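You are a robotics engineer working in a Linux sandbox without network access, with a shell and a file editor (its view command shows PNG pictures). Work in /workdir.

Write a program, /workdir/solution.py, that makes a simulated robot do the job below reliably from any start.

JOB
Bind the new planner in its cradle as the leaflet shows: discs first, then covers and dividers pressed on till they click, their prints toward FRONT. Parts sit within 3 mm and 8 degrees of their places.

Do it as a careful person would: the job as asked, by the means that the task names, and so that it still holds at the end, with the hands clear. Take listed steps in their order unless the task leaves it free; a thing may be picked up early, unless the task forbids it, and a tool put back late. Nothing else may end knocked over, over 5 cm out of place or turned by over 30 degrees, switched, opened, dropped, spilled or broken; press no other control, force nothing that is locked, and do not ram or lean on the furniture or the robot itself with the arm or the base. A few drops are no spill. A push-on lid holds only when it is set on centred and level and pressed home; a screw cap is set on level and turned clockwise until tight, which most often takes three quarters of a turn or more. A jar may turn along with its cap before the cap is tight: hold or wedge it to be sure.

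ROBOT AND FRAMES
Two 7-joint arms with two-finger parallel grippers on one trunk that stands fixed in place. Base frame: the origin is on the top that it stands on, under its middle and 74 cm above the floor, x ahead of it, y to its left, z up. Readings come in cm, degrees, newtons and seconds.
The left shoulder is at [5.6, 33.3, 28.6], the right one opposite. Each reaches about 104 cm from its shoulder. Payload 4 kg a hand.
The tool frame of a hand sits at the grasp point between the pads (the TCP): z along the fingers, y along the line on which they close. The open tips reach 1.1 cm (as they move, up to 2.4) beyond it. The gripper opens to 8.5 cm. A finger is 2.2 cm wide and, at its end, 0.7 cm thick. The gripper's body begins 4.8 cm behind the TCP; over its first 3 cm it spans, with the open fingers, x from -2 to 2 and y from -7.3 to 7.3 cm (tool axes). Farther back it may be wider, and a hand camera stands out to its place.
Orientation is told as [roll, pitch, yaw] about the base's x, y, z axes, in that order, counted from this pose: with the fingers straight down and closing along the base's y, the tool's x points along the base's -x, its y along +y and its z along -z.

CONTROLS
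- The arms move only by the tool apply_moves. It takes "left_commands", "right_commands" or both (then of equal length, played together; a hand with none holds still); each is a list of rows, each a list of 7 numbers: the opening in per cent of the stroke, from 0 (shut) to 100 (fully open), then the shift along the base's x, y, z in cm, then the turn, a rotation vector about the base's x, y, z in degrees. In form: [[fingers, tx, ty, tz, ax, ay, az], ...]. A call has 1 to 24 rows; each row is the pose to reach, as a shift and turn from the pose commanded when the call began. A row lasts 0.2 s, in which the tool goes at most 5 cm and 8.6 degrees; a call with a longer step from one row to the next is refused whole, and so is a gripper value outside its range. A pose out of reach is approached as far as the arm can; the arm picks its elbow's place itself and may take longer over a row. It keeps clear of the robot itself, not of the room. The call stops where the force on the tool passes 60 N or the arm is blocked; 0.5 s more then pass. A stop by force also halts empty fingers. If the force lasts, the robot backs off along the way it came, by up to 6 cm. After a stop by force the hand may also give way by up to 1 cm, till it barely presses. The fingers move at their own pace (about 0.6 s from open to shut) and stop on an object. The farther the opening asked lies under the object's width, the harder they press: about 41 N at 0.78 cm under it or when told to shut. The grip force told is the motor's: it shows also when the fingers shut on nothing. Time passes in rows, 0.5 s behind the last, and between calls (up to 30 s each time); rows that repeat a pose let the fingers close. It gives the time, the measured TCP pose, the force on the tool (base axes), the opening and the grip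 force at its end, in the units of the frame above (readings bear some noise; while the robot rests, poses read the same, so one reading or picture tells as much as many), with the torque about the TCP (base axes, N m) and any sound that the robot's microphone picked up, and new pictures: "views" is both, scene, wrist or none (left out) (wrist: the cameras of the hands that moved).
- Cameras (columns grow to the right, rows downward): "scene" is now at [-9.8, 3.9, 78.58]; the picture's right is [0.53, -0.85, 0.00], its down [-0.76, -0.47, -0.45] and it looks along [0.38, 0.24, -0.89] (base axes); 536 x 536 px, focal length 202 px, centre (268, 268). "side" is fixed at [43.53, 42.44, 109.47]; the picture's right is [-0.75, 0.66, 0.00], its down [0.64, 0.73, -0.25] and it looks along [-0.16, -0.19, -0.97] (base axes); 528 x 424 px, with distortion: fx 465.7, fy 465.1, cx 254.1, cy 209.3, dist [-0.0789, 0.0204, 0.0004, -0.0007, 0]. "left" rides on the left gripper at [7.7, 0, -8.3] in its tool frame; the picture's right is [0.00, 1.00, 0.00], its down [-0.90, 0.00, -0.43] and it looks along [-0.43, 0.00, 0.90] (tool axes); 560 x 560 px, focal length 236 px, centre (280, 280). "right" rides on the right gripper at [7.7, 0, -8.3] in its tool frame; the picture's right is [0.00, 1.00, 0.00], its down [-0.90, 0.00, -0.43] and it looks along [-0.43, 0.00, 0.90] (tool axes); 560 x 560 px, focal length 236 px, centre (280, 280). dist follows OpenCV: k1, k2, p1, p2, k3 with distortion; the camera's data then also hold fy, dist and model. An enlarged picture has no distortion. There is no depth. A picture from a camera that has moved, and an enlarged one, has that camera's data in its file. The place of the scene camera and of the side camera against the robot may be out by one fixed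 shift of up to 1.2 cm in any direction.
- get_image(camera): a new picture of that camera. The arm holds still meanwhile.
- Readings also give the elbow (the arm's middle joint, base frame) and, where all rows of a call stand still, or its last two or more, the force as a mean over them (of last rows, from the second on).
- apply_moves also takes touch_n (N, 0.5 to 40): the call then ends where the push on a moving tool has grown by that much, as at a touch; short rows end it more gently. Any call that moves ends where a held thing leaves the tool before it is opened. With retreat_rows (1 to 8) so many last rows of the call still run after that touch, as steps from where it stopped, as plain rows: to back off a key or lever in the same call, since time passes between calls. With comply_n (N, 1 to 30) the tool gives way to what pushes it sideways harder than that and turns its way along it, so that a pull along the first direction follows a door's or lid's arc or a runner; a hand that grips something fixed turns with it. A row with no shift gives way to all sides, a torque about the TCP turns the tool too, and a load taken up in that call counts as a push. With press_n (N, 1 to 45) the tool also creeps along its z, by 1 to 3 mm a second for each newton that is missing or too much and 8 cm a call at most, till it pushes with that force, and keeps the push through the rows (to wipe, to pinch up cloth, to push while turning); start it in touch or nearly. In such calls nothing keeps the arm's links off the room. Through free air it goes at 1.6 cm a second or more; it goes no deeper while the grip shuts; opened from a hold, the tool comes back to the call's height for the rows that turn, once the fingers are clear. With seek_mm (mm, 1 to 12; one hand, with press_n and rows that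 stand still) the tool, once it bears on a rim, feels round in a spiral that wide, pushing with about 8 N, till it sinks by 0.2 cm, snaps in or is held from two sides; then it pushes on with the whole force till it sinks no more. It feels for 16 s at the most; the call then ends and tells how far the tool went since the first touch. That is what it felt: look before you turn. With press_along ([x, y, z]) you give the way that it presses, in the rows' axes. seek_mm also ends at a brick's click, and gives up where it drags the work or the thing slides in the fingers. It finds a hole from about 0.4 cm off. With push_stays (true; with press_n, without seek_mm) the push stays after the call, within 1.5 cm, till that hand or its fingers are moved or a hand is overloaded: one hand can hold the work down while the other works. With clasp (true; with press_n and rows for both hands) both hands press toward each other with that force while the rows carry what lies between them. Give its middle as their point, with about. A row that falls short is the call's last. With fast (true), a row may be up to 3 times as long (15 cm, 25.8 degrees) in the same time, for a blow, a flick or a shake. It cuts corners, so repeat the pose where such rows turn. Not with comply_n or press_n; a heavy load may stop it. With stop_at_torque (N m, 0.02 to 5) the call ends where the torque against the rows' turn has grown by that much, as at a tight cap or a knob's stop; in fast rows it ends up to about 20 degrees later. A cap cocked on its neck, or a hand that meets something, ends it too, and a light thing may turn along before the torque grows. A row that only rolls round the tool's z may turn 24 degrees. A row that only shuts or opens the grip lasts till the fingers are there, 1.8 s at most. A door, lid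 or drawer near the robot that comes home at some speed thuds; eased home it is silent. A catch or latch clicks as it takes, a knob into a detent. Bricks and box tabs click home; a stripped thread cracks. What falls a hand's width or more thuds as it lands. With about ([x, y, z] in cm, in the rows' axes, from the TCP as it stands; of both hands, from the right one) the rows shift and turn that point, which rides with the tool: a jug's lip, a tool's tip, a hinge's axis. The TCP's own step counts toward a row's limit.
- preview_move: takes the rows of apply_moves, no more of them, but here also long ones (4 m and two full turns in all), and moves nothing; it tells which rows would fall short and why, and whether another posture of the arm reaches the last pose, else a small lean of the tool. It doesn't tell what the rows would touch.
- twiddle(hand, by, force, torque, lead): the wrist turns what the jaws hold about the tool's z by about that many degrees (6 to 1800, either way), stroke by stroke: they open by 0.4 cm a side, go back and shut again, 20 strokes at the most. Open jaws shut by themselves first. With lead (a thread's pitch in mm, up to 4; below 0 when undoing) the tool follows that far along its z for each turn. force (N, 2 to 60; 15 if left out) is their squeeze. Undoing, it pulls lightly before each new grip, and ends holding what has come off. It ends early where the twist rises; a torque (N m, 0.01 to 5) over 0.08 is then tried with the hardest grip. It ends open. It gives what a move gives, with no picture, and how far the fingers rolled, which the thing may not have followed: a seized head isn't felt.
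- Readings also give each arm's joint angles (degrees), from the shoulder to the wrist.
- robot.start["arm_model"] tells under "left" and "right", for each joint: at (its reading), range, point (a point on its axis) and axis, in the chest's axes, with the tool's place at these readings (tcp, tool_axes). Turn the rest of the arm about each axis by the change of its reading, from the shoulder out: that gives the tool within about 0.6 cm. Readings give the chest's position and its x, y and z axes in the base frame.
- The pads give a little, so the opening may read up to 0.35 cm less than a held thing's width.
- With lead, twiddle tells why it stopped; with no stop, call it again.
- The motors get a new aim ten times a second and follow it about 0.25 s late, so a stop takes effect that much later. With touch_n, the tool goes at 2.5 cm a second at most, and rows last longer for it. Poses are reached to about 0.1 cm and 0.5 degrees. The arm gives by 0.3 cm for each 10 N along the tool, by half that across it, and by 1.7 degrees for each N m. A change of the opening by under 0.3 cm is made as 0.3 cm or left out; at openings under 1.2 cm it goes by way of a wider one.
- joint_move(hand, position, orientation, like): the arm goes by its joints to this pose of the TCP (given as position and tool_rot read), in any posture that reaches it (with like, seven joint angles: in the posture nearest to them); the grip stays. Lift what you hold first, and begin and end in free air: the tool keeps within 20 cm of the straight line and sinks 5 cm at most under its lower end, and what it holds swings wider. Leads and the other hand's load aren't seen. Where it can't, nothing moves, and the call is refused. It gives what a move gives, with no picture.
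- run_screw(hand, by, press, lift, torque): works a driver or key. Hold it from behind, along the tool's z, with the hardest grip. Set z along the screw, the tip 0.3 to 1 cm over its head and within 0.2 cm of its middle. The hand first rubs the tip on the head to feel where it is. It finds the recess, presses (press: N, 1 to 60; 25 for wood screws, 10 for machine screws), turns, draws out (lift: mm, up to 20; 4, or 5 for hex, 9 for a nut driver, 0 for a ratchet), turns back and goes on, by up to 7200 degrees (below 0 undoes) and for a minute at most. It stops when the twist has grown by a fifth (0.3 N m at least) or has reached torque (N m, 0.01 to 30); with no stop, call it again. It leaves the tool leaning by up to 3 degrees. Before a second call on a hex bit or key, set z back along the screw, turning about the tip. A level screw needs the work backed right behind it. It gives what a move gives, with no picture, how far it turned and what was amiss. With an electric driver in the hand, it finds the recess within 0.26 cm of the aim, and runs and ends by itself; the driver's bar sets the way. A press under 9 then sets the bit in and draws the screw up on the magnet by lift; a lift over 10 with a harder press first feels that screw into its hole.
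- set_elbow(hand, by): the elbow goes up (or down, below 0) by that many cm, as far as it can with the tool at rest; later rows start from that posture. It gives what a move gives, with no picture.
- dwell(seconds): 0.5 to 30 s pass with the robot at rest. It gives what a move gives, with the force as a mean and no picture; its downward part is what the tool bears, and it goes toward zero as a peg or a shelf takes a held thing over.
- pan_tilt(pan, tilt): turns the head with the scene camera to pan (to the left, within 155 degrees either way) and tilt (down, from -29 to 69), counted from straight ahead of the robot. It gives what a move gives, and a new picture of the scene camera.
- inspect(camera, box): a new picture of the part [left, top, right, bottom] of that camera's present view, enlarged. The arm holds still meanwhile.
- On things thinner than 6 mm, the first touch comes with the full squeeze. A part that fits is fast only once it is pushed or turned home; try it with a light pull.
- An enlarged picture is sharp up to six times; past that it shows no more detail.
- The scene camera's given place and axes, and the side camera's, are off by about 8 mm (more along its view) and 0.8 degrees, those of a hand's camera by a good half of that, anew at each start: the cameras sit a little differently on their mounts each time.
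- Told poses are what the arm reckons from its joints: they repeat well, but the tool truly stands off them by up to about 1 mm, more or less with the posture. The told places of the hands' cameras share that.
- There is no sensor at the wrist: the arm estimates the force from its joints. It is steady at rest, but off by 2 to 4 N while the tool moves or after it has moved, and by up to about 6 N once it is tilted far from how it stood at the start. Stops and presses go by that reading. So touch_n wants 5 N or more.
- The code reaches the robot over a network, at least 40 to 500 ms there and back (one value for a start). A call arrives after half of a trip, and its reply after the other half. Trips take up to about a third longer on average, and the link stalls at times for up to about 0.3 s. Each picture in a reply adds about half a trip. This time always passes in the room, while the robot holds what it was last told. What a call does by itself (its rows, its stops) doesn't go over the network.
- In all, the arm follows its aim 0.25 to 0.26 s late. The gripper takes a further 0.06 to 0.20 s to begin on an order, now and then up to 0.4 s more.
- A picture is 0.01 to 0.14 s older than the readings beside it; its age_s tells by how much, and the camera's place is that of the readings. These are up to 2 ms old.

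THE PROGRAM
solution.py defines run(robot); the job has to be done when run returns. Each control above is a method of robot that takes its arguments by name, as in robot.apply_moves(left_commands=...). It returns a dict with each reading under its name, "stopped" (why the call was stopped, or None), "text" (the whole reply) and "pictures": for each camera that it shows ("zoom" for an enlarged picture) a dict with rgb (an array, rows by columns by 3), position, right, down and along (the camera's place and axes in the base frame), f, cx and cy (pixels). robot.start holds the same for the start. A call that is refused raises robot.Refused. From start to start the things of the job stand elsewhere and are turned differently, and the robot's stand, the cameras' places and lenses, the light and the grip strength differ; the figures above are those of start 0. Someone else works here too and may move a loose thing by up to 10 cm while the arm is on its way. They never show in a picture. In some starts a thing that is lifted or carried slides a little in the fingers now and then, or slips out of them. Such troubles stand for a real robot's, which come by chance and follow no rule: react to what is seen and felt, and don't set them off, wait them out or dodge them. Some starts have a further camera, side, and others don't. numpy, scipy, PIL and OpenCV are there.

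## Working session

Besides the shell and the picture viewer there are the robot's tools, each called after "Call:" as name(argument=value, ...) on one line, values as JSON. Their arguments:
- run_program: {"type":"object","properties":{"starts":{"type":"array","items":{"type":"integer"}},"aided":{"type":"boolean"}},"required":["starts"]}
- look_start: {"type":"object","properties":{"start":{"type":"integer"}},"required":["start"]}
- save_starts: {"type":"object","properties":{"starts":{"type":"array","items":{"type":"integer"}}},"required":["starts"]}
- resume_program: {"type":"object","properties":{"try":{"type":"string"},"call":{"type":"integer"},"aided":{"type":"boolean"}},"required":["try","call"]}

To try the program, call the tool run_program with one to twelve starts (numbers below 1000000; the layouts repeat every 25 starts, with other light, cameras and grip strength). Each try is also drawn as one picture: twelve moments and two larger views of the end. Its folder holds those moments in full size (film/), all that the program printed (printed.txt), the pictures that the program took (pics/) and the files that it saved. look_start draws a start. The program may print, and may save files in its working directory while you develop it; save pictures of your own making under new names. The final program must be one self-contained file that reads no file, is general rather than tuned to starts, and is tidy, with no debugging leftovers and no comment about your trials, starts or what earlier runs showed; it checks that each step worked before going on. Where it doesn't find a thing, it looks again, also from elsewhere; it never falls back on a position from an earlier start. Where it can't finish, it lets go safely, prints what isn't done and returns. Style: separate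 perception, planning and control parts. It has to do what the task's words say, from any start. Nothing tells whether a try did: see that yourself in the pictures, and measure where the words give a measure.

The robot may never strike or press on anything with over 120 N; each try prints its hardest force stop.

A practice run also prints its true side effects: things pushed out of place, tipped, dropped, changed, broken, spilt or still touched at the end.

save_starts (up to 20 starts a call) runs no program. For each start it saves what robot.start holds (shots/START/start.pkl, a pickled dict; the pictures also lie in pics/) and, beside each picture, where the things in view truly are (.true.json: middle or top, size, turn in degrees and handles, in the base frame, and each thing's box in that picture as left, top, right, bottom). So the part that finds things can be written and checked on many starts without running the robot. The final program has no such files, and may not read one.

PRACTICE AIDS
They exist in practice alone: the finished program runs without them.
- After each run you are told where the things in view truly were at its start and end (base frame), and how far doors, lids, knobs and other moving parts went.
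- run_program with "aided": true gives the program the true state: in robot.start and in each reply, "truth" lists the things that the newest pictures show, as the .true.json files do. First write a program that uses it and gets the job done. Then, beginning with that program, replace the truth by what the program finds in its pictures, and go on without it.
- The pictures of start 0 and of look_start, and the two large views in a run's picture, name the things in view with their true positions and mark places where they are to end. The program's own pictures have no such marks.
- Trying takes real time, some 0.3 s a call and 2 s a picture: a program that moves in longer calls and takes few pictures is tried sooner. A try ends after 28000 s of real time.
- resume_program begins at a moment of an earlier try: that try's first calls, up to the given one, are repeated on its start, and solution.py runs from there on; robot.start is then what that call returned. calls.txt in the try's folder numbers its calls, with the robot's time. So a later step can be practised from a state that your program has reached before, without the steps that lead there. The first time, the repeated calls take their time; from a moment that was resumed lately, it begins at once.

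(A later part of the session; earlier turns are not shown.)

Call:
run_program(starts=[1,0,6,13], aided=true)

```text
start 1: the program ran to its end; ended at 62 s after 56 calls; force stops 0; side effects: none; picture: runs/014_start1/film.png
truly, at the start (base frame, cm): binding cradle middle [18.0, 33.0, 3.6], turned 90.0 degrees; gold binding disc middle [24.9, 9.2, 3.0], turned -171.0 degrees; red binding disc middle [26.9, -4.2, 3.0], turned -171.0 degrees; gold binding disc middle [17.3, 5.7, 3.0], turned -171.0 degrees; red binding disc middle [18.0, 1.3, 3.0], turned -171.0 degrees; gold binding disc middle [26.2, 0.3, 3.0], turned -171.0 degrees; red binding disc middle [25.6, 4.7, 3.0], turned -171.0 degrees; gold binding disc middle [18.7, -3.1, 3.0], turned -171.0 degrees; plain cover middle [25.5, 65.7, 7.2], turned 121.0 degrees; december divider middle [18.2, 61.4, 7.4], turned 121.0 degrees; november divider middle [28.8, 67.6, 7.3], turned 121.0 degrees; october divider middle [14.3, 59.1, 7.4], turned 121.0 degrees; floral cover middle [21.9, 63.5, 7.2], turned 121.0 degrees; disc board middle [21.9, 1.9, 1.0], turned 99.0 degrees; cover rack middle [21.7, 63.4, 1.7], turned 121.0 degrees
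truly, at the end (base frame, cm): binding cradle middle [18.0, 33.0, 3.6], turned 90.0 degrees; gold binding disc middle [24.9, 9.2, 3.0], turned -171.0 degrees; red binding disc middle [26.9, -4.2, 3.0], turned -171.0 degrees; gold binding disc middle [17.3, 5.7, 3.0], turned -171.0 degrees; red binding disc middle [18.0, 1.3, 3.0], turned -171.0 degrees; gold binding disc middle [26.2, 0.3, 3.0], turned -171.0 degrees; red binding disc middle [25.6, 4.7, 3.0], turned -171.0 degrees; gold binding disc middle [18.7, -3.1, 3.0], turned -171.0 degrees; plain cover middle [25.5, 65.7, 7.2], turned 121.0 degrees; december divider middle [18.2, 61.4, 7.4], turned 121.0 degrees; november divider middle [28.8, 67.6, 7.3], turned 121.0 degrees; october divider middle [14.3, 59.1, 7.4], turned 121.0 degrees; floral cover middle [21.9, 63.5, 7.2], turned 121.0 degrees; binding leaflet middle [-13.0, 31.9, 13.3], turned 80.0 degrees; disc board middle [21.9, 1.9, 1.0], turned 99.0 degrees; cover rack middle [21.7, 63.4, 1.7], turned 121.0 degrees

start 0: the program ran to its end; ended at 42 s after 13 calls; force stops 0; side effects: none; picture: runs/014_start0/film.png
truly, at the start (base frame, cm): binding cradle middle [18.0, 23.0, 3.6], turned 90.0 degrees; gold binding disc middle [25.3, -1.1, 3.0], turned -178.0 degrees; red binding disc middle [25.8, -14.6, 3.0], turned -178.0 degrees; gold binding disc middle [17.4, -3.6, 3.0], turned -178.0 degrees; red binding disc middle [17.5, -8.1, 3.0], turned -178.0 degrees; gold binding disc middle [25.6, -10.1, 3.0], turned -178.0 degrees; red binding disc middle [25.4, -5.6, 3.0], turned -178.0 degrees; gold binding disc middle [17.7, -12.6, 3.0], turned -178.0 degrees; plain cover middle [25.3, 52.7, 7.2], turned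 73.0 degrees; december divider middle [17.3, 55.1, 7.4], turned 73.0 degrees; november divider middle [29.0, 51.6, 7.3], turned 73.0 degrees; october divider middle [12.9, 56.4, 7.4], turned 73.0 degrees; floral cover middle [21.3, 53.9, 7.2], turned 73.0 degrees; disc board middle [21.4, -8.0, 1.0], turned 92.0 degrees; cover rack middle [21.1, 54.0, 1.7], turned 73.0 degrees
truly, at the end (base frame, cm): binding cradle middle [18.0, 23.0, 3.6], turned 90.0 degrees; gold binding disc middle [25.3, -1.1, 3.0], turned -178.0 degrees; red binding disc middle [25.8, -14.6, 3.0], turned -178.0 degrees; gold binding disc middle [17.4, -3.6, 3.0], turned -178.0 degrees; red binding disc middle [17.5, -8.1, 3.0], turned -178.0 degrees; gold binding disc middle [25.6, -10.1, 3.0], turned -178.0 degrees; red binding disc middle [25.4, -5.6, 3.0], turned -178.0 degrees; gold binding disc middle [17.7, -12.6, 3.0], turned -178.0 degrees; plain cover middle [25.3, 52.7, 7.2], turned 73.0 degrees; december divider middle [17.3, 55.1, 7.4], turned 73.0 degrees; november divider middle [29.0, 51.6, 7.3], turned 73.0 degrees; october divider middle [12.9, 56.4, 7.4], turned 73.0 degrees; floral cover middle [21.3, 53.9, 7.2], turned 73.0 degrees; cover rack middle [21.1, 54.0, 1.7], turned 73.0 degrees; binding leaflet middle [-12.1, 28.8, 13.3], turned 85.0 degrees; disc board middle [21.4, -8.0, 1.0], turned 92.0 degrees

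start 6: the program ran to its end; ended at 50 s after 22 calls; force stops 0; side effects: none; picture: runs/014_start6/film.png
truly, at the start (base frame, cm): binding cradle middle [18.0, -32.0, 3.6], turned 90.0 degrees; gold binding disc middle [26.3, -56.9, 3.0], turned 179.0 degrees; red binding disc middle [26.1, -70.4, 3.0], turned 179.0 degrees; gold binding disc middle [18.3, -59.0, 3.0], turned 179.0 degrees; red binding disc middle [18.2, -63.5, 3.0], turned 179.0 degrees; gold binding disc middle [26.2, -65.9, 3.0], turned 179.0 degrees; red binding disc middle [26.2, -61.4, 3.0], turned 179.0 degrees; gold binding disc middle [18.2, -68.0, 3.0], turned 179.0 degrees; plain cover middle [26.1, 0.5, 7.2], turned 92.0 degrees; december divider middle [17.7, 0.2, 7.4], turned 92.0 degrees; november divider middle [29.9, 0.6, 7.3], turned 92.0 degrees; october divider middle [13.1, 0.0, 7.4], turned 92.0 degrees; floral cover middle [21.9, 0.3, 7.2], turned 92.0 degrees; disc board middle [22.1, -63.6, 1.0], turned 89.0 degrees; cover rack middle [21.7, 0.3, 1.7], turned 92.0 degrees
truly, at the end (base frame, cm): binding cradle middle [18.0, -32.0, 3.6], turned 90.0 degrees; gold binding disc middle [26.3, -56.9, 3.0], turned 179.0 degrees; red binding disc middle [26.1, -70.4, 3.0], turned 179.0 degrees; gold binding disc middle [18.3, -59.0, 3.0], turned 179.0 degrees; red binding disc middle [18.2, -63.5, 3.0], turned 179.0 degrees; gold binding disc middle [26.2, -65.9, 3.0], turned 179.0 degrees; red binding disc middle [26.2, -61.4, 3.0], turned 179.0 degrees; gold binding disc middle [18.2, -68.0, 3.0], turned 179.0 degrees; plain cover middle [26.1, 0.5, 7.2], turned 92.0 degrees; december divider middle [17.7, 0.2, 7.4], turned 92.0 degrees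; november divider middle [29.9, 0.6, 7.3], turned 92.0 degrees; october divider middle [13.1, 0.0, 7.4], turned 92.0 degrees; floral cover middle [21.9, 0.3, 7.2], turned 92.0 degrees; binding leaflet middle [-11.3, -29.8, 13.3], turned 91.0 degrees; disc board middle [22.1, -63.6, 1.0], turned 89.0 degrees; cover rack middle [21.7, 0.3, 1.7], turned 92.0 degrees

start 13: the program ran to its end; ended at 45 s after 14 calls; force stops 0; side effects: none; picture: runs/014_start13/film.png
truly, at the start (base frame, cm): binding cradle middle [18.0, -32.0, 3.6], turned 90.0 degrees; gold binding disc middle [26.1, -56.3, 3.0], turned 180.0 degrees; red binding disc middle [26.1, -69.8, 3.0], turned 180.0 degrees; gold binding disc middle [18.1, -58.5, 3.0], turned 180.0 degrees; red binding disc middle [18.1, -63.0, 3.0], turned 180.0 degrees; gold binding disc middle [26.1, -65.3, 3.0], turned 180.0 degrees; red binding disc middle [26.1, -60.8, 3.0], turned 180.0 degrees; gold binding disc middle [18.1, -67.5, 3.0], turned 180.0 degrees; plain cover middle [27.0, -2.4, 7.2], turned 113.0 degrees; december divider middle [19.3, -5.7, 7.4], turned 113.0 degrees; november divider middle [30.6, -0.9, 7.3], turned 113.0 degrees; october divider middle [15.1, -7.4, 7.4], turned 113.0 degrees; floral cover middle [23.2, -4.0, 7.2], turned 113.0 degrees; cover rack middle [23.0, -4.1, 1.7], turned 113.0 degrees; disc board middle [22.0, -63.0, 1.0], turned 90.0 degrees
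truly, at the end (base frame, cm): binding cradle middle [18.0, -32.0, 3.6], turned 90.0 degrees; gold binding disc middle [26.1, -56.3, 3.0], turned 180.0 degrees; red binding disc middle [26.1, -69.8, 3.0], turned 180.0 degrees; gold binding disc middle [18.1, -58.5, 3.0], turned 180.0 degrees; red binding disc middle [18.1, -63.0, 3.0], turned 180.0 degrees; gold binding disc middle [26.1, -65.3, 3.0], turned 180.0 degrees; red binding disc middle [26.1, -60.8, 3.0], turned 180.0 degrees; gold binding disc middle [18.1, -67.5, 3.0], turned 180.0 degrees; plain cover middle [27.0, -2.4, 7.2], turned 113.0 degrees; december divider middle [19.3, -5.7, 7.4], turned 113.0 degrees; november divider middle [30.6, -0.9, 7.3], turned 113.0 degrees; october divider middle [15.1, -7.4, 7.4], turned 113.0 degrees; floral cover middle [23.2, -4.0, 7.2], turned 113.0 degrees; cover rack middle [23.0, -4.1, 1.7], turned 113.0 degrees; disc board middle [22.0, -63.0, 1.0], turned 90.0 degrees; binding leaflet middle [-13.7, -30.1, 13.3], turned 93.0 degrees
```

```bash
cd /workdir && grep "##" runs/014_start1/log.txt
```

```text
## 7.6 err [-0.5  0.7] later [-0.5  0.7] cam [-0.38  0.82] [ 7.63  0.09 -8.32] False
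## 7.6 err [-0.5  0.7] later [-0.5  0.7] cam [-0.38  0.82] [ 7.64  0.09 -8.32] False
## 7.6 err [-0.5  0.7] later [-0.5  0.7] cam [-0.38  0.82] [ 7.63  0.09 -8.32] False
## 7.3 err [0.07 0.05] later [0.07 0.05] cam [0.15 0.12] [ 7.63  0.06 -8.34] False
## 7.0 err [-0.02 -0.06] later [-0.02 -0.06] cam [0.05 0.01] [ 7.63  0.06 -8.35] False
## 6.2 err [ 0.05 -0.  ] later [ 0.05 -0.  ] cam [0.09 0.06] [ 7.61  0.05 -8.35] False
## 9 err [ 0.04 -0.01] later [ 0.04 -0.01] cam [0.12 0.08] [ 7.63  0.06 -8.32] False
## 7.6 err [ 0.04 -0.01] later [ 0.04 -0.01] cam [0.12 0.08] [ 7.62  0.07 -8.33] False
## 7.6 err [ 0.04 -0.01] later [ 0.04 -0.01] cam [0.12 0.08] [ 7.62  0.07 -8.33] False
## 7.6 err [ 0.04 -0.01] later [ 0.04 -0.01] cam [0.12 0.08] [ 7.62  0.07 -8.33] False
## 7.3 err [0.   0.12] later [0.   0.12] cam [0.09 0.22] [ 7.65  0.06 -8.29] False
## 7.0 err [-0.01 -0.06] later [-0.01 -0.06] cam [0.05 0.01] [ 7.64  0.06 -8.35] False
## 6.2 err [-0.04 -0.1 ] later [-0.04 -0.1 ] cam [0.07 0.01] [ 7.64  0.07 -8.3 ] False
## 9 err [-0.04  0.05] later [-0.04  0.05] cam [0.03 0.1 ] [ 7.65  0.02 -8.33] False
## 7.6 err [ 0.05 -0.08] later [ 0.05 -0.08] cam [0.15 0.04] [ 7.63  0.07 -8.35] False
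## 7.6 err [-0.01  0.06] later [-0.01  0.06] cam [0.08 0.16] [ 7.63  0.06 -8.33] False
## 7.6 err [-0.04  0.02] later [-0.04  0.02] cam [0.04 0.1 ] [ 7.62  0.06 -8.34] False
## 7.3 err [ 0.06 -0.04] later [ 0.06 -0.04] cam [0.13 0.04] [ 7.66  0.05 -8.33] False
## 7.0 err [0.   0.07] later [0.   0.07] cam [0.06 0.13] [ 7.63  0.04 -8.32] False
## 6.2 err [-0.03  0.03] later [-0.03  0.03] cam [0.03 0.09] [ 7.61  0.05 -8.35] False
## 9 err [-0.05  0.01] later [-0.05  0.01] cam [0.03 0.08] [ 7.63  0.04 -8.36] False
```

```bash
cd /workdir; ls; wc -l src/*.py dev/*.py; cat dev/build.sh
```

```text
__pycache__
dev
pics
runs
shots
solution.py
src
start0
   77 src/a_head.py
   91 src/b_parts.py
  285 src/c_percep.py
  131 src/d_plan.py
  121 src/e_control.py
  225 src/f_job.py
   24 dev/e1.py
   16 dev/e2.py
   25 dev/e3.py
   38 dev/e4.py
   33 dev/e5.py
   64 dev/e6.py
   26 dev/e7.py
    5 dev/ed.py
   65 dev/eng.py
   36 dev/geo.py
   54 dev/kin.py
   64 dev/lib0.py
   37 dev/lib1.py
   17 dev/mont.py
   14 dev/summ.py
   41 dev/t1.py
   35 dev/t2.py
   16 dev/t3.py
   15 dev/t4.py
   29 dev/t5.py
    9 dev/t6.py
   35 dev/use.py
   55 dev/wrap.py
   12 dev/x1.py
 1695 total
#!/bin/bash
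cd /workdir; if [ "$1" = final ]; then cat src/*.py > solution.py; else cat src/*.py dev/wrap.py $@ > solution.py; fi; python3 -m py_compile solution.py && wc -l solution.py
```

```bash
cd /workdir; cat src/a_head.py src/b_parts.py
```

```text
"""Binds a disc planner in its cradle: seven discs, then two covers and three dividers.

The arm nearest to the cradle does the work. The other hand's camera watches each sheet go in.
Lengths are in cm, angles in degrees. Every fixture and sheet has its own frame: x toward its
front, y along its length, z up from its foot.
"""
from collections import namedtuple
from itertools import product

import cv2
import numpy as np
from scipy.optimize import least_squares, linear_sum_assignment
from scipy.spatial.transform import Rotation


# ======================================================================================
# Geometry
# ======================================================================================

X, Y, Z = np.eye(3)


def turn(vector):
    """Rotation matrix of a rotation vector."""
    return Rotation.from_rotvec(np.asarray(vector, float), degrees=True).as_matrix()


def turn_vector(matrix):
    return Rotation.from_matrix(matrix).as_rotvec(degrees=True)


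def length(vectors):
    return np.linalg.norm(vectors, axis=-1)


def unit(vectors):
    return vectors / np.maximum(length(vectors), 1e-9)[..., None]


def lattice(*axes):
    """All combinations of the given coordinates, one to a row."""
    return np.array(list(product(*map(np.atleast_1d, axes))), float)


class Pose:
    """A rigid placement: axes R (as columns) at the point p."""

    def __init__(self, p=(0, 0, 0), R=np.eye(3)):
        self.p, self.R = np.array(p, float), np.array(R, float)

    def __call__(self, points):
        return np.asarray(points, float) @ self.R.T + self.p

    def __matmul__(self, other):
        return Pose(self(other.p), self.R @ other.R)

    def __add__(self, shift):
        return Pose(self.p + shift, self.R)

    @property
    def inverse(self):
        return Pose(-self.p @ self.R, self.R.T)

    @property
    def heading(self):
        return np.degrees(np.arctan2(self.R[1, 0], self.R[0, 0]))


def on_table(x, y, heading):
    return Pose((x, y, 0), turn(heading * Z))


def nudge(six):
    """The pose of a shift and a rotation vector."""
    return Pose(six[:3], turn(six[3:]))


# ======================================================================================
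# The parts, and what the leaflet asks
# ======================================================================================

def loop(corners):
    corners = np.array(corners, float)
    return list(zip(corners, np.roll(corners, -1, 0)))


def rectangle(x0, x1, y0, y1, z):
    """A level outline, anticlockwise from above where x0 < x1 and y0 < y1."""
    return loop([(x0, y0, z), (x1, y0, z), (x1, y1, z), (x0, y1, z)])


def cut(edges, size=1.3):
    """Edges as short pieces: an array of pieces by two ends by three coordinates."""
    pieces = []
    for a, b in np.array(edges, float):
        points = np.linspace(a, b, max(1, round(length(b - a) / size)) + 1)
        pieces += zip(points, points[1:])
    return np.array(pieces)


DISC_COLOURS = ("gold", "red", "gold", "red", "gold", "red", "gold")
DISC_RADIUS, DISC_THICKNESS = 2.2, 0.5

# tint and lightness: as measured by the functions of those names. tab: the y of the tab's middle.
# seat: the height of the punched edge once it is bound.
Sheet = namedtuple("Sheet", "name tint lightness patterned half_length shoulder height tab seat")
SHEETS = (  # from the back groove to the one at FRONT
    Sheet("plain cover", (-0.5, 0.3), 4.1, False, 9.3, 12.8, 12.8, None, 4.33),
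    Sheet("December divider", (1.05, -0.1), 4.3, False, 8.9, 11.2, 13.1, 5.75, 4.52),
    Sheet("November divider", (0.2, 1.0), 4.7, False, 8.9, 11.15, 13.05, 0.0, 4.55),
    Sheet("October divider", (-0.35, -0.35), 4.6, False, 8.9, 11.2, 13.1, -5.75, 4.52),
    Sheet("floral cover", (-0.3, 0.1), 4.6, True, 9.3, 12.8, 12.8, None, 4.33),
)
SHEET_THICKNESS, TAB_HALF_LENGTH = 0.2, 2.45

# The cradle: a plate, two rails with six blocks between them, and a grooved post at each end.
SLOTS = lattice(0, 2.54 * np.arange(-3, 4), 3.4)
GROOVES = 0.635 * np.arange(-2, 3)
POST_TOP = 7.2
POSTS = [(-1.67, 1.67, -10.1, -8.53, 0, POST_TOP), (-1.67, 1.67, 8.53, 10.1, 0, POST_TOP)]
CRADLE_BOXES = POSTS + [(-4.13, 4.13, -10.68, 10.68, 0, 1.13), (-3.2, 3.2, -8.5, 8.5, 0, 2.7)]
CRADLE_LOAD = [(-1.5, 1.5, -9.3, 9.3, 0, 17.5), (-2.2, 2.2, -8, 8, 0, 4.5)]
CRADLE_CORNERS = lattice((-4.3, 4.3), (-10.8, 10.8), (0, POST_TOP))
LABEL = rectangle(4.16, 3.29, -2.98, 2.98, 1.26)
BLOCK_TOPS = [edge for y in 2.54 * np.arange(-2.5, 3)
              for edge in rectangle(-2.25, 2.25, y - 0.845, y + 0.845, 2.72)]
CRADLE_OUTER_EDGES = (
    LABEL + rectangle(-4.13, 4.13, -10.68, 10.68, 1.13)
    + loop([(3.2, -8.5, 2.7), (3.2, 8.5, 2.7), (3.2, 8.5, 1.2), (3.2, -8.5, 1.2)])
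    + [((-3.2, -8.5, 2.7), (-3.2, 8.5, 2.7))]
    + [edge for end in (-1, 1) for edge in rectangle(-1.67, 1.67, end * 8.53, end * 10.1, POST_TOP)[1:]]
    + [((x, y, 1.3), (x, y, POST_TOP)) for x in (-1.67, 1.67) for y in (-10.1, -8.53, 8.53, 10.1)])

# The two wooden stands: a board with a holder for each disc, and a rack with a berth for each sheet.
# rim: the part of the outline that shows against the table.
Stand = namedtuple("Stand", "name corners rim edges boxes")
STAND_FLOOR = 0.8
HOLDERS = np.vstack([lattice(4.1, (6.75, 2.25, -2.25, -6.75), 3.0), lattice(-3.9, (4.5, 0, -4.5), 3.0)])
BOARD_RIM = rectangle(-8, 8, -10, 10, STAND_FLOOR)
BOARD = Stand("disc board", lattice((-8, 8), (-10, 10), (0, 5.2)), BOARD_RIM,
              BOARD_RIM + rectangle(-8, 8, -10, 10, 0), [(-8, 8, -10, 10, 0, STAND_FLOOR)])
BERTHS = 4.2 * np.arange(-2, 3)
RACK_RIM = rectangle(-10.5, 10.5, -10.5, 10.5, STAND_FLOOR)[:3]
RACK = Stand("cover rack", lattice((-10.5, 10.5), (-10.5, 10.5), (0, 14)), RACK_RIM,
             RACK_RIM + rectangle(-10.5, 10.5, -10.5, 10.5, 0)
             + rectangle(8.66, 9.9, -7, -5.75, 3.4) + rectangle(8.66, 9.9, 5.75, 7, 3.4),
             [(-10.5, 10.5, -10.5, 10.5, 0, STAND_FLOOR)] + [(x - 0.3, x + 0.2, -9.3, 9.3, 0, 13) for x in BERTHS])


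def pad_outlines(half_gap, reach):
    """The pieces of the open fingers' outlines that their camera sees, in the tool's frame."""
    pieces = []
    for y, outward in ((half_gap, 0.75), (-half_gap, -0.75)):
        corners = [(-1.1, y, -2.4), (-1.1, y, reach), (1.1, y, reach), (1.1, y + outward, reach)]
        pieces.append(cut(list(zip(corners, corners[1:])), 0.2))
    return np.vstack(pieces)


def sheet_outline(sheet):
    """The outline of a sheet's printed face."""
    corners = [(-sheet.half_length, sheet.shoulder), (-sheet.half_length, 0),
               (sheet.half_length, 0), (sheet.half_length, sheet.shoulder)]
    if sheet.tab is not None:
        right, left = sheet.tab + TAB_HALF_LENGTH, sheet.tab - TAB_HALF_LENGTH
        corners += [(right, sheet.shoulder), (right, sheet.height), (left, sheet.height), (left, sheet.shoulder)]
    return loop([(SHEET_THICKNESS / 2, y, z) for y, z in corners])
```

```bash
cd /workdir; cat src/c_percep.py
```

```text
# ======================================================================================
# Perception
# ======================================================================================

class View:
    """A hand camera's picture, corrected for how the camera sits on its mount and for its white."""

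    def __init__(self, picture, mount=Pose(), white=1.0):
        axes = np.array([picture["right"], picture["down"], picture["along"]], float).T
        self.told = Pose(picture["position"], Rotation.from_matrix(axes).as_matrix())
        self.pose = self.told @ mount
        self.rgb = (picture["rgb"] / white).astype(np.float32)
        self.size = np.array(self.rgb.shape[1::-1])
        self.f = picture["f"]
        self.centre = np.array([picture["cx"], picture["cy"]]) - 0.5

    def project(self, points, pose=None):
        local = (pose or self.pose).inverse(points)
        return self.centre + self.f * local[..., :2] / np.maximum(local[..., 2:], 0.1)

    def shows(self, points):
        """Whether points lie in the picture, and short of the part that the fingers fill."""
        local, pixels = self.pose.inverse(points), self.project(points)
        inside = np.all((pixels > 3) & (pixels < self.size - 4), -1)
        return inside & (local[..., 2] > 2) & (local[..., 1] < 0.1 * local[..., 2])

    def colours(self, points):
        return sample(self.rgb, self.project(points))


def sample(image, pixels):
    flat = pixels.reshape(-1, pixels.shape[-2], 2).astype(np.float32)
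    values = cv2.remap(image, flat[..., 0], flat[..., 1], cv2.INTER_LINEAR, borderMode=cv2.BORDER_REPLICATE)
    return values.reshape(pixels.shape[:-1] + image.shape[2:])


def tint(rgb):
    """The logarithms of red over green and of green over blue, which shade hardly changes."""
    return -np.diff(np.log(rgb + 6), axis=-1)


def lightness(rgb):
    return np.log(rgb.mean(-1) + 6)


def hidden(eye, points, boxes):
    """Whether one of the boxes lies between the eye and each point."""
    walls = np.reshape(boxes, (1, -1, 3, 2)) + np.array([0.02, -0.02])
    rays = eye - points + 1e-9
    crossings = (walls - points[:, None, :, None]) / rays[:, None, :, None]
    enter, leave = crossings.min(-1).max(-1), crossings.max(-1).min(-1)
    return ((leave > enter) & (leave > 0) & (enter < 1)).any(1)


def visible(view, pose, edges, boxes):
    """The pieces of a thing's edges that the view shows, in the thing's frame."""
    pieces, eye = cut(edges), pose.inverse(view.pose.p)
    keep = view.shows(pose(pieces)).all(1)
    for share in (0.2, 0.8):
        keep &= ~hidden(eye, share * pieces[:, 0] + (1 - share) * pieces[:, 1], boxes)
    return pieces[keep]


def find_edges(image, pieces, reach):
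    """For each drawn piece: a point on the clearest edge beside it, the normal, and the contrast."""
    middles, spans = pieces.mean(1), pieces[:, 1] - pieces[:, 0]
    normals = unit(spans) @ [[0, 1], [-1, 0]]
    offsets = np.arange(-reach - 2, reach + 2.1, 0.5)
    along = np.linspace(-0.4, 0.4, 9)[:, None, None] * spans[:, None, None]
    across = offsets[:, None] * normals[:, None, None]
    profiles = np.atleast_3d(sample(image, middles[:, None, None] + along + across).mean(1))
    slopes = length(profiles[:, 4:] + profiles[:, 3:-1] - profiles[:, 1:-3] - profiles[:, :-4]) / 3
    before, here, after, offsets = slopes[:, :-2], slopes[:, 1:-1], slopes[:, 2:], offsets[3:-3]
    peaks = here * ((here > before) & (here >= after))
    best = np.arange(len(pieces)), (np.sqrt(peaks) * np.exp(-(offsets / reach) ** 2)).argmax(1)
    fine = (after - before)[best] / np.maximum((2 * here - before - after)[best], 1e-6)
    return middles + (offsets[best[1]] + np.clip(fine, -1, 1) / 4)[:, None] * normals, normals, peaks[best]


def edge_share(image, pieces):
    """The share of the drawn pieces that lie on an edge of the image."""
    if len(pieces) < 5:
        return 0.0
    marks, _, contrast = find_edges(image, pieces, 3)
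    return np.mean(np.exp(-(length(marks - pieces.mean(1)) / 1.5) ** 2) * (contrast > 1.8))


def fit_edges(images, sketch, spread, reaches, start=None):
    """Finds the unknowns at which a model's edges lie on those of the images.

    sketch(unknowns) draws the model's pieces for each image, and spread tells how far from zero
    each unknown is likely to be. Returns the unknowns and the share of pieces that lie on an edge.
    """
    spread = np.array(spread, float)
    unknowns = np.zeros(len(spread)) if start is None else np.array(start, float)
    if min(map(len, sketch(unknowns))) < 8:
        return unknowns, 0.0

    def misses(values):
        return ((np.concatenate(sketch(values)).mean(1) - marks) * normals).sum(1)

    for reach in reaches:
        found = [find_edges(image, pieces, reach) for image, pieces in zip(images, sketch(unknowns))]
        marks, normals, contrast = map(np.concatenate, zip(*found))
        miss, step = misses(unknowns), np.zeros(len(spread))
        slopes = np.stack([misses(unknowns + d) - miss for d in np.diag(spread / 1000)], 1) * 1000
        for scale in reach / np.array([1, 2, 4, 5, 6]):
            weights = np.clip((contrast - 1) / 4, 0, 1) / (1 + ((miss + slopes @ step) / scale) ** 2) ** 2
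            step = -np.linalg.solve(slopes.T @ (slopes * weights[:, None]) + np.eye(len(spread)),
                                    slopes.T @ (weights * miss) + unknowns / spread)
        unknowns = unknowns + step * spread
    return unknowns, np.mean([edge_share(image, pieces) for image, pieces in zip(images, sketch(unknowns))])


def best_fit(images, sketch, spread, reaches, starts):
    return max((fit_edges(images, sketch, spread, reaches, start) for start in starts), key=lambda fit: fit[1])


def search_table(view, channel, outlines, taken=()):
    """The place on the table where the channel best rises into the level outlines, and its score.

    Places within a hand's span of those taken are left out.
    """
    cell, half = 0.3, 52
    ground = np.stack(np.meshgrid(np.arange(-6, 54, cell), view.pose.p[1] + np.arange(-66, 66, cell), 0,
                                  indexing="ij"), -1)[:, :, 0]
    allowed = view.shows(ground)
    for point in taken:
        allowed &= length(ground - point) > 14
    pieces, layers = cut(outlines), []
    for z in np.unique(pieces[..., 2].round(2)):
        plan = channel(cv2.GaussianBlur(view.colours(ground + z * Z), (0, 0), 0.5))
        rise = np.stack(np.gradient(plan), -1) * view.shows(ground + z * Z)[..., None]
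        rise = cv2.GaussianBlur(rise / (length(rise)[..., None] + 0.04), (0, 0), 0.6)
        layers.append((rise, pieces[abs(pieces[:, 0, 2] - z) < 0.01]))
    best = (None, -1.0)
    for heading in range(-44, 46, 2):
        score = 0
        for rise, level in layers:
            turned = on_table(0, 0, heading)(level)[..., :2]
            kernel = np.zeros((2 * half + 1, 2 * half + 1, 2), np.float32)
            inward = unit(turned[:, 1] - turned[:, 0]) @ [[0, 1], [-1, 0]]
            np.add.at(kernel, tuple(np.round(turned.mean(1) / cell + half).astype(int).T), inward)
            score += sum(cv2.filter2D(rise[..., k], -1, kernel[..., k], borderType=cv2.BORDER_CONSTANT)
                         for k in (0, 1))
        score = score * allowed / len(pieces)
        if score.max() > best[1]:
            best = on_table(*ground.reshape(-1, 3)[score.argmax(), :2], heading), score.max()
    return best


def spot_cradle(view):
    """The cradle's rough pose, by its row of white blocks and its red FRONT label; or None."""
    pose, score = search_table(view, lightness, BLOCK_TOPS + LABEL + LABEL)
    label = view.colours(pose(lattice((3.5, 3.7, 3.9), np.linspace(-2.7, 2.7, 12), 1.26)))
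    return pose if score > 0.33 and np.median(tint(label)[:, 0]) > 0.2 else None


def spot_stand(view, stand, taken):
    """A stand's rough pose, by the warm colour of its wood; or None."""
    pose, score = search_table(view, lambda rgb: np.minimum(tint(rgb).sum(-1), 0.35), stand.rim, taken)
    return pose if score > 0.3 else None


def fit_stand(view, stand, pose):
    """A stand's exact pose, or None if it isn't near the given one."""
    pieces = visible(view, pose, stand.edges, stand.boxes)
    shifts = np.linspace(-1.6, 1.6, 5)
    shift, _ = best_fit([view.rgb], lambda three: [view.project((pose @ on_table(*three))(pieces))],
                        (2, 2, 4), (8, 8, 5, 3, 3), lattice(shifts, shifts, 0))
    pose = pose @ on_table(*shift)
    lengthwise = abs(pieces[:, 1, 0] - pieces[:, 0, 0]) < 0.01
    shares = [edge_share(view.rgb, view.project(pose(pieces[way]))) for way in (lengthwise, ~lengthwise)]
    return pose if min(shares) > 0.45 else None


def measure_white(view, cradle):
    """The colour that the camera gives to the white cradle."""
    points = np.vstack([lattice(2.85, np.linspace(-8, 8, 30), 2.7), lattice(1.67, (-9, 9), np.linspace(4, 7, 8))])
    colours = view.colours(cradle(points))
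    colours = colours[colours.max(1) <= max(245, np.percentile(colours.max(1), 30))] + 1
    return np.median(colours / colours.mean(1, keepdims=True), 0)


def register(view, cradle, loaded):
    """Corrects the view's camera pose by the cradle that it shows. Returns whether that worked."""
    edges = CRADLE_OUTER_EDGES + ([] if loaded else BLOCK_TOPS)
    boxes = CRADLE_BOXES + (CRADLE_LOAD if loaded else [])
    pieces = cradle(visible(view, cradle, edges, boxes))
    shifts = np.linspace(-1.2, 1.2, 5)
    shift, share = best_fit([view.rgb], lambda six: [view.project(pieces, view.pose @ nudge(six))],
                            (0.7, 0.7, 0.7, 0.6, 0.6, 0.6), (10, 8, 5, 4, 3, 3), lattice(shifts, shifts, 0, 0, 0, 0))
    view.pose = view.pose @ nudge(shift)
    return share > 0.55


def refit(view, pose, edges, boxes):
    """A fixture's pose as the arm reckons it in its present posture, or None if it isn't there now."""
    pieces = visible(view, pose, edges, boxes)
    shift, share = fit_edges([view.rgb], lambda six: [view.project((pose @ nudge(six))(pieces))],
                             (0.3, 0.3, 0.1, 0.1, 0.1, 0.6), (8, 6, 4, 3, 3))
    return pose @ on_table(*shift[[0, 1, 5]]) if share > 0.5 else None


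def calibrate(views, cradle, finger_view, tool):
    """The cradle's exact pose and the camera's mount, or None.

    The views, registered to the cradle, differ by a roll of the hand and so tell the tool's axis.
    The view of the open fingers, at the given tool pose, tells the rest.
    """
    seen = [visible(view, cradle, CRADLE_OUTER_EDGES + BLOCK_TOPS, CRADLE_BOXES) for view in views]

    def sketch(unknowns):
        pose, mount, (gap, reach) = cradle @ nudge(unknowns[:6]), nudge(unknowns[6:12]), unknowns[12:]
        return ([view.project(pose(pieces), view.told @ mount) for view, pieces in zip(views, seen)]
                + [finger_view.project(tool(pad_outlines(4.27 + gap, 1.05 + reach)), finger_view.told @ mount)])

    spread = np.array([2, 2, 0.1, 0.2, 0.2, 4, 0.5, 0.5, 0.8, 0.6, 0.6, 0.6, 0.05, 0.05])
    registered = np.concatenate([view.project(cradle(pieces)) for view, pieces in zip(views, seen)])
    start = least_squares(lambda unknowns: np.append(0.1 * (np.concatenate(sketch(unknowns)[:-1]) - registered),
                                                     unknowns / spread), 0 * spread).x
    unknowns, share = fit_edges([view.rgb for view in views + [finger_view]], sketch, spread, (10, 8, 5, 3, 3), start)
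    return (cradle @ on_table(*unknowns[[0, 1, 5]]), nudge(unknowns[6:12])) if share > 0.6 else None


def disc_masks(rgb):
    """Which of the colours are those of a gold disc, and which those of a red one."""
    redness, yellowness = np.moveaxis(tint(rgb), -1, 0)
    return {"gold": (yellowness > 0.48) & (redness < 0.4) & (redness > 0), "red": redness > 0.6}


def read_discs(view, pose, centres):
    """The colour of the disc that stands at each of a fixture's places, or None where none does."""
    angles = np.radians(np.linspace(-30, 70, 21))
    rim = (DISC_RADIUS - 0.2) * np.stack([np.sin(angles), 0 * angles, np.cos(angles)], 1)
    colours = []
    for centre in centres:
        masks = disc_masks(view.colours(pose(centre + rim + lattice(0, (-0.2, 0, 0.2), 0)[:, None])))
        share, colour = max((mask.mean(1).max(), colour) for colour, mask in masks.items())
        colours.append(colour if share > 0.55 else None)
    return colours


def read_berths(view, rack):
    """The x of each sheet's berth in the full rack, by the strips of their faces that show."""
    looks = []
    for x in BERTHS:
        colours = view.colours(rack(lattice(x + np.linspace(0.5, 1.1, 4), np.linspace(-7, 7, 40), 11.5)))
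        looks.append([*np.median(tint(colours), 0), np.median(lightness(colours)), 5 * tint(colours)[:, 0].std()])
    expected = np.array([[*sheet.tint, sheet.lightness, sheet.patterned] for sheet in SHEETS])
    _, order = linear_sum_assignment(expected @ np.transpose(looks), maximize=True)
    return dict(zip(SHEETS, BERTHS[order]))


def face_look(view, pose):
    """The prevailing tint on the face of a sheet at about this pose, and how much it varies."""
    tints = tint(view.colours(pose(lattice(0, np.linspace(-7, 7, 30), np.linspace(3, 9, 15)))))
    return np.median(tints, 0), tints[:, 0].std()


def name_sheet(view, pose):
    """The sheet whose print the view shows at about this pose."""
    face_tint, variation = face_look(view, pose)
    return min(SHEETS, key=lambda sheet: length(face_tint - sheet.tint) + 0.4 * (sheet.patterned != (variation > 0.18)))


def fit_sheet(view, sheet, pose, cradle):
    """The pose of a sheet that has shifted and turned in its own plane from the given one, or None."""
    pieces = cut(sheet_outline(sheet))
    obstacles = POSTS + [(-DISC_RADIUS, DISC_RADIUS, -8, 8, 0, 5.6)]
    pieces = pieces[view.shows(pose(pieces)).all(1)
                    & ~hidden(cradle.inverse(view.pose.p), (cradle.inverse @ pose)(pieces.mean(1)), obstacles)]
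    # At the end nearest to the camera, the edges of the sheets behind crowd that of this one.
    plain = pieces[pieces[..., 1].mean(1) * np.sign(pose.inverse(view.pose.p)[1]) < sheet.half_length - 0.01]

    def moved(unknowns):
        return pose @ Pose((0, unknowns[0], unknowns[1] + 6), turn(unknowns[2] * X)) @ Pose(-6 * Z)

    likeness = 100 * np.exp(-(length(tint(view.rgb) - face_look(view, pose)[0]) / 0.25) ** 2)
    rough, _ = best_fit([cv2.GaussianBlur(likeness, (0, 0), 1.5)], lambda three: [view.project(moved(three)(pieces))],
                        (1, 1, 6), (14, 10, 6, 4), lattice((-0.8, 0, 0.8), (-1.2, -0.4, 0.4), (-7, 0, 7)))
    exact, share = fit_edges([view.rgb], lambda three: [view.project(moved(three)(plain))], (1, 1, 6), (4, 3, 3), rough)
    return moved(exact) if share > 0.5 else None
```

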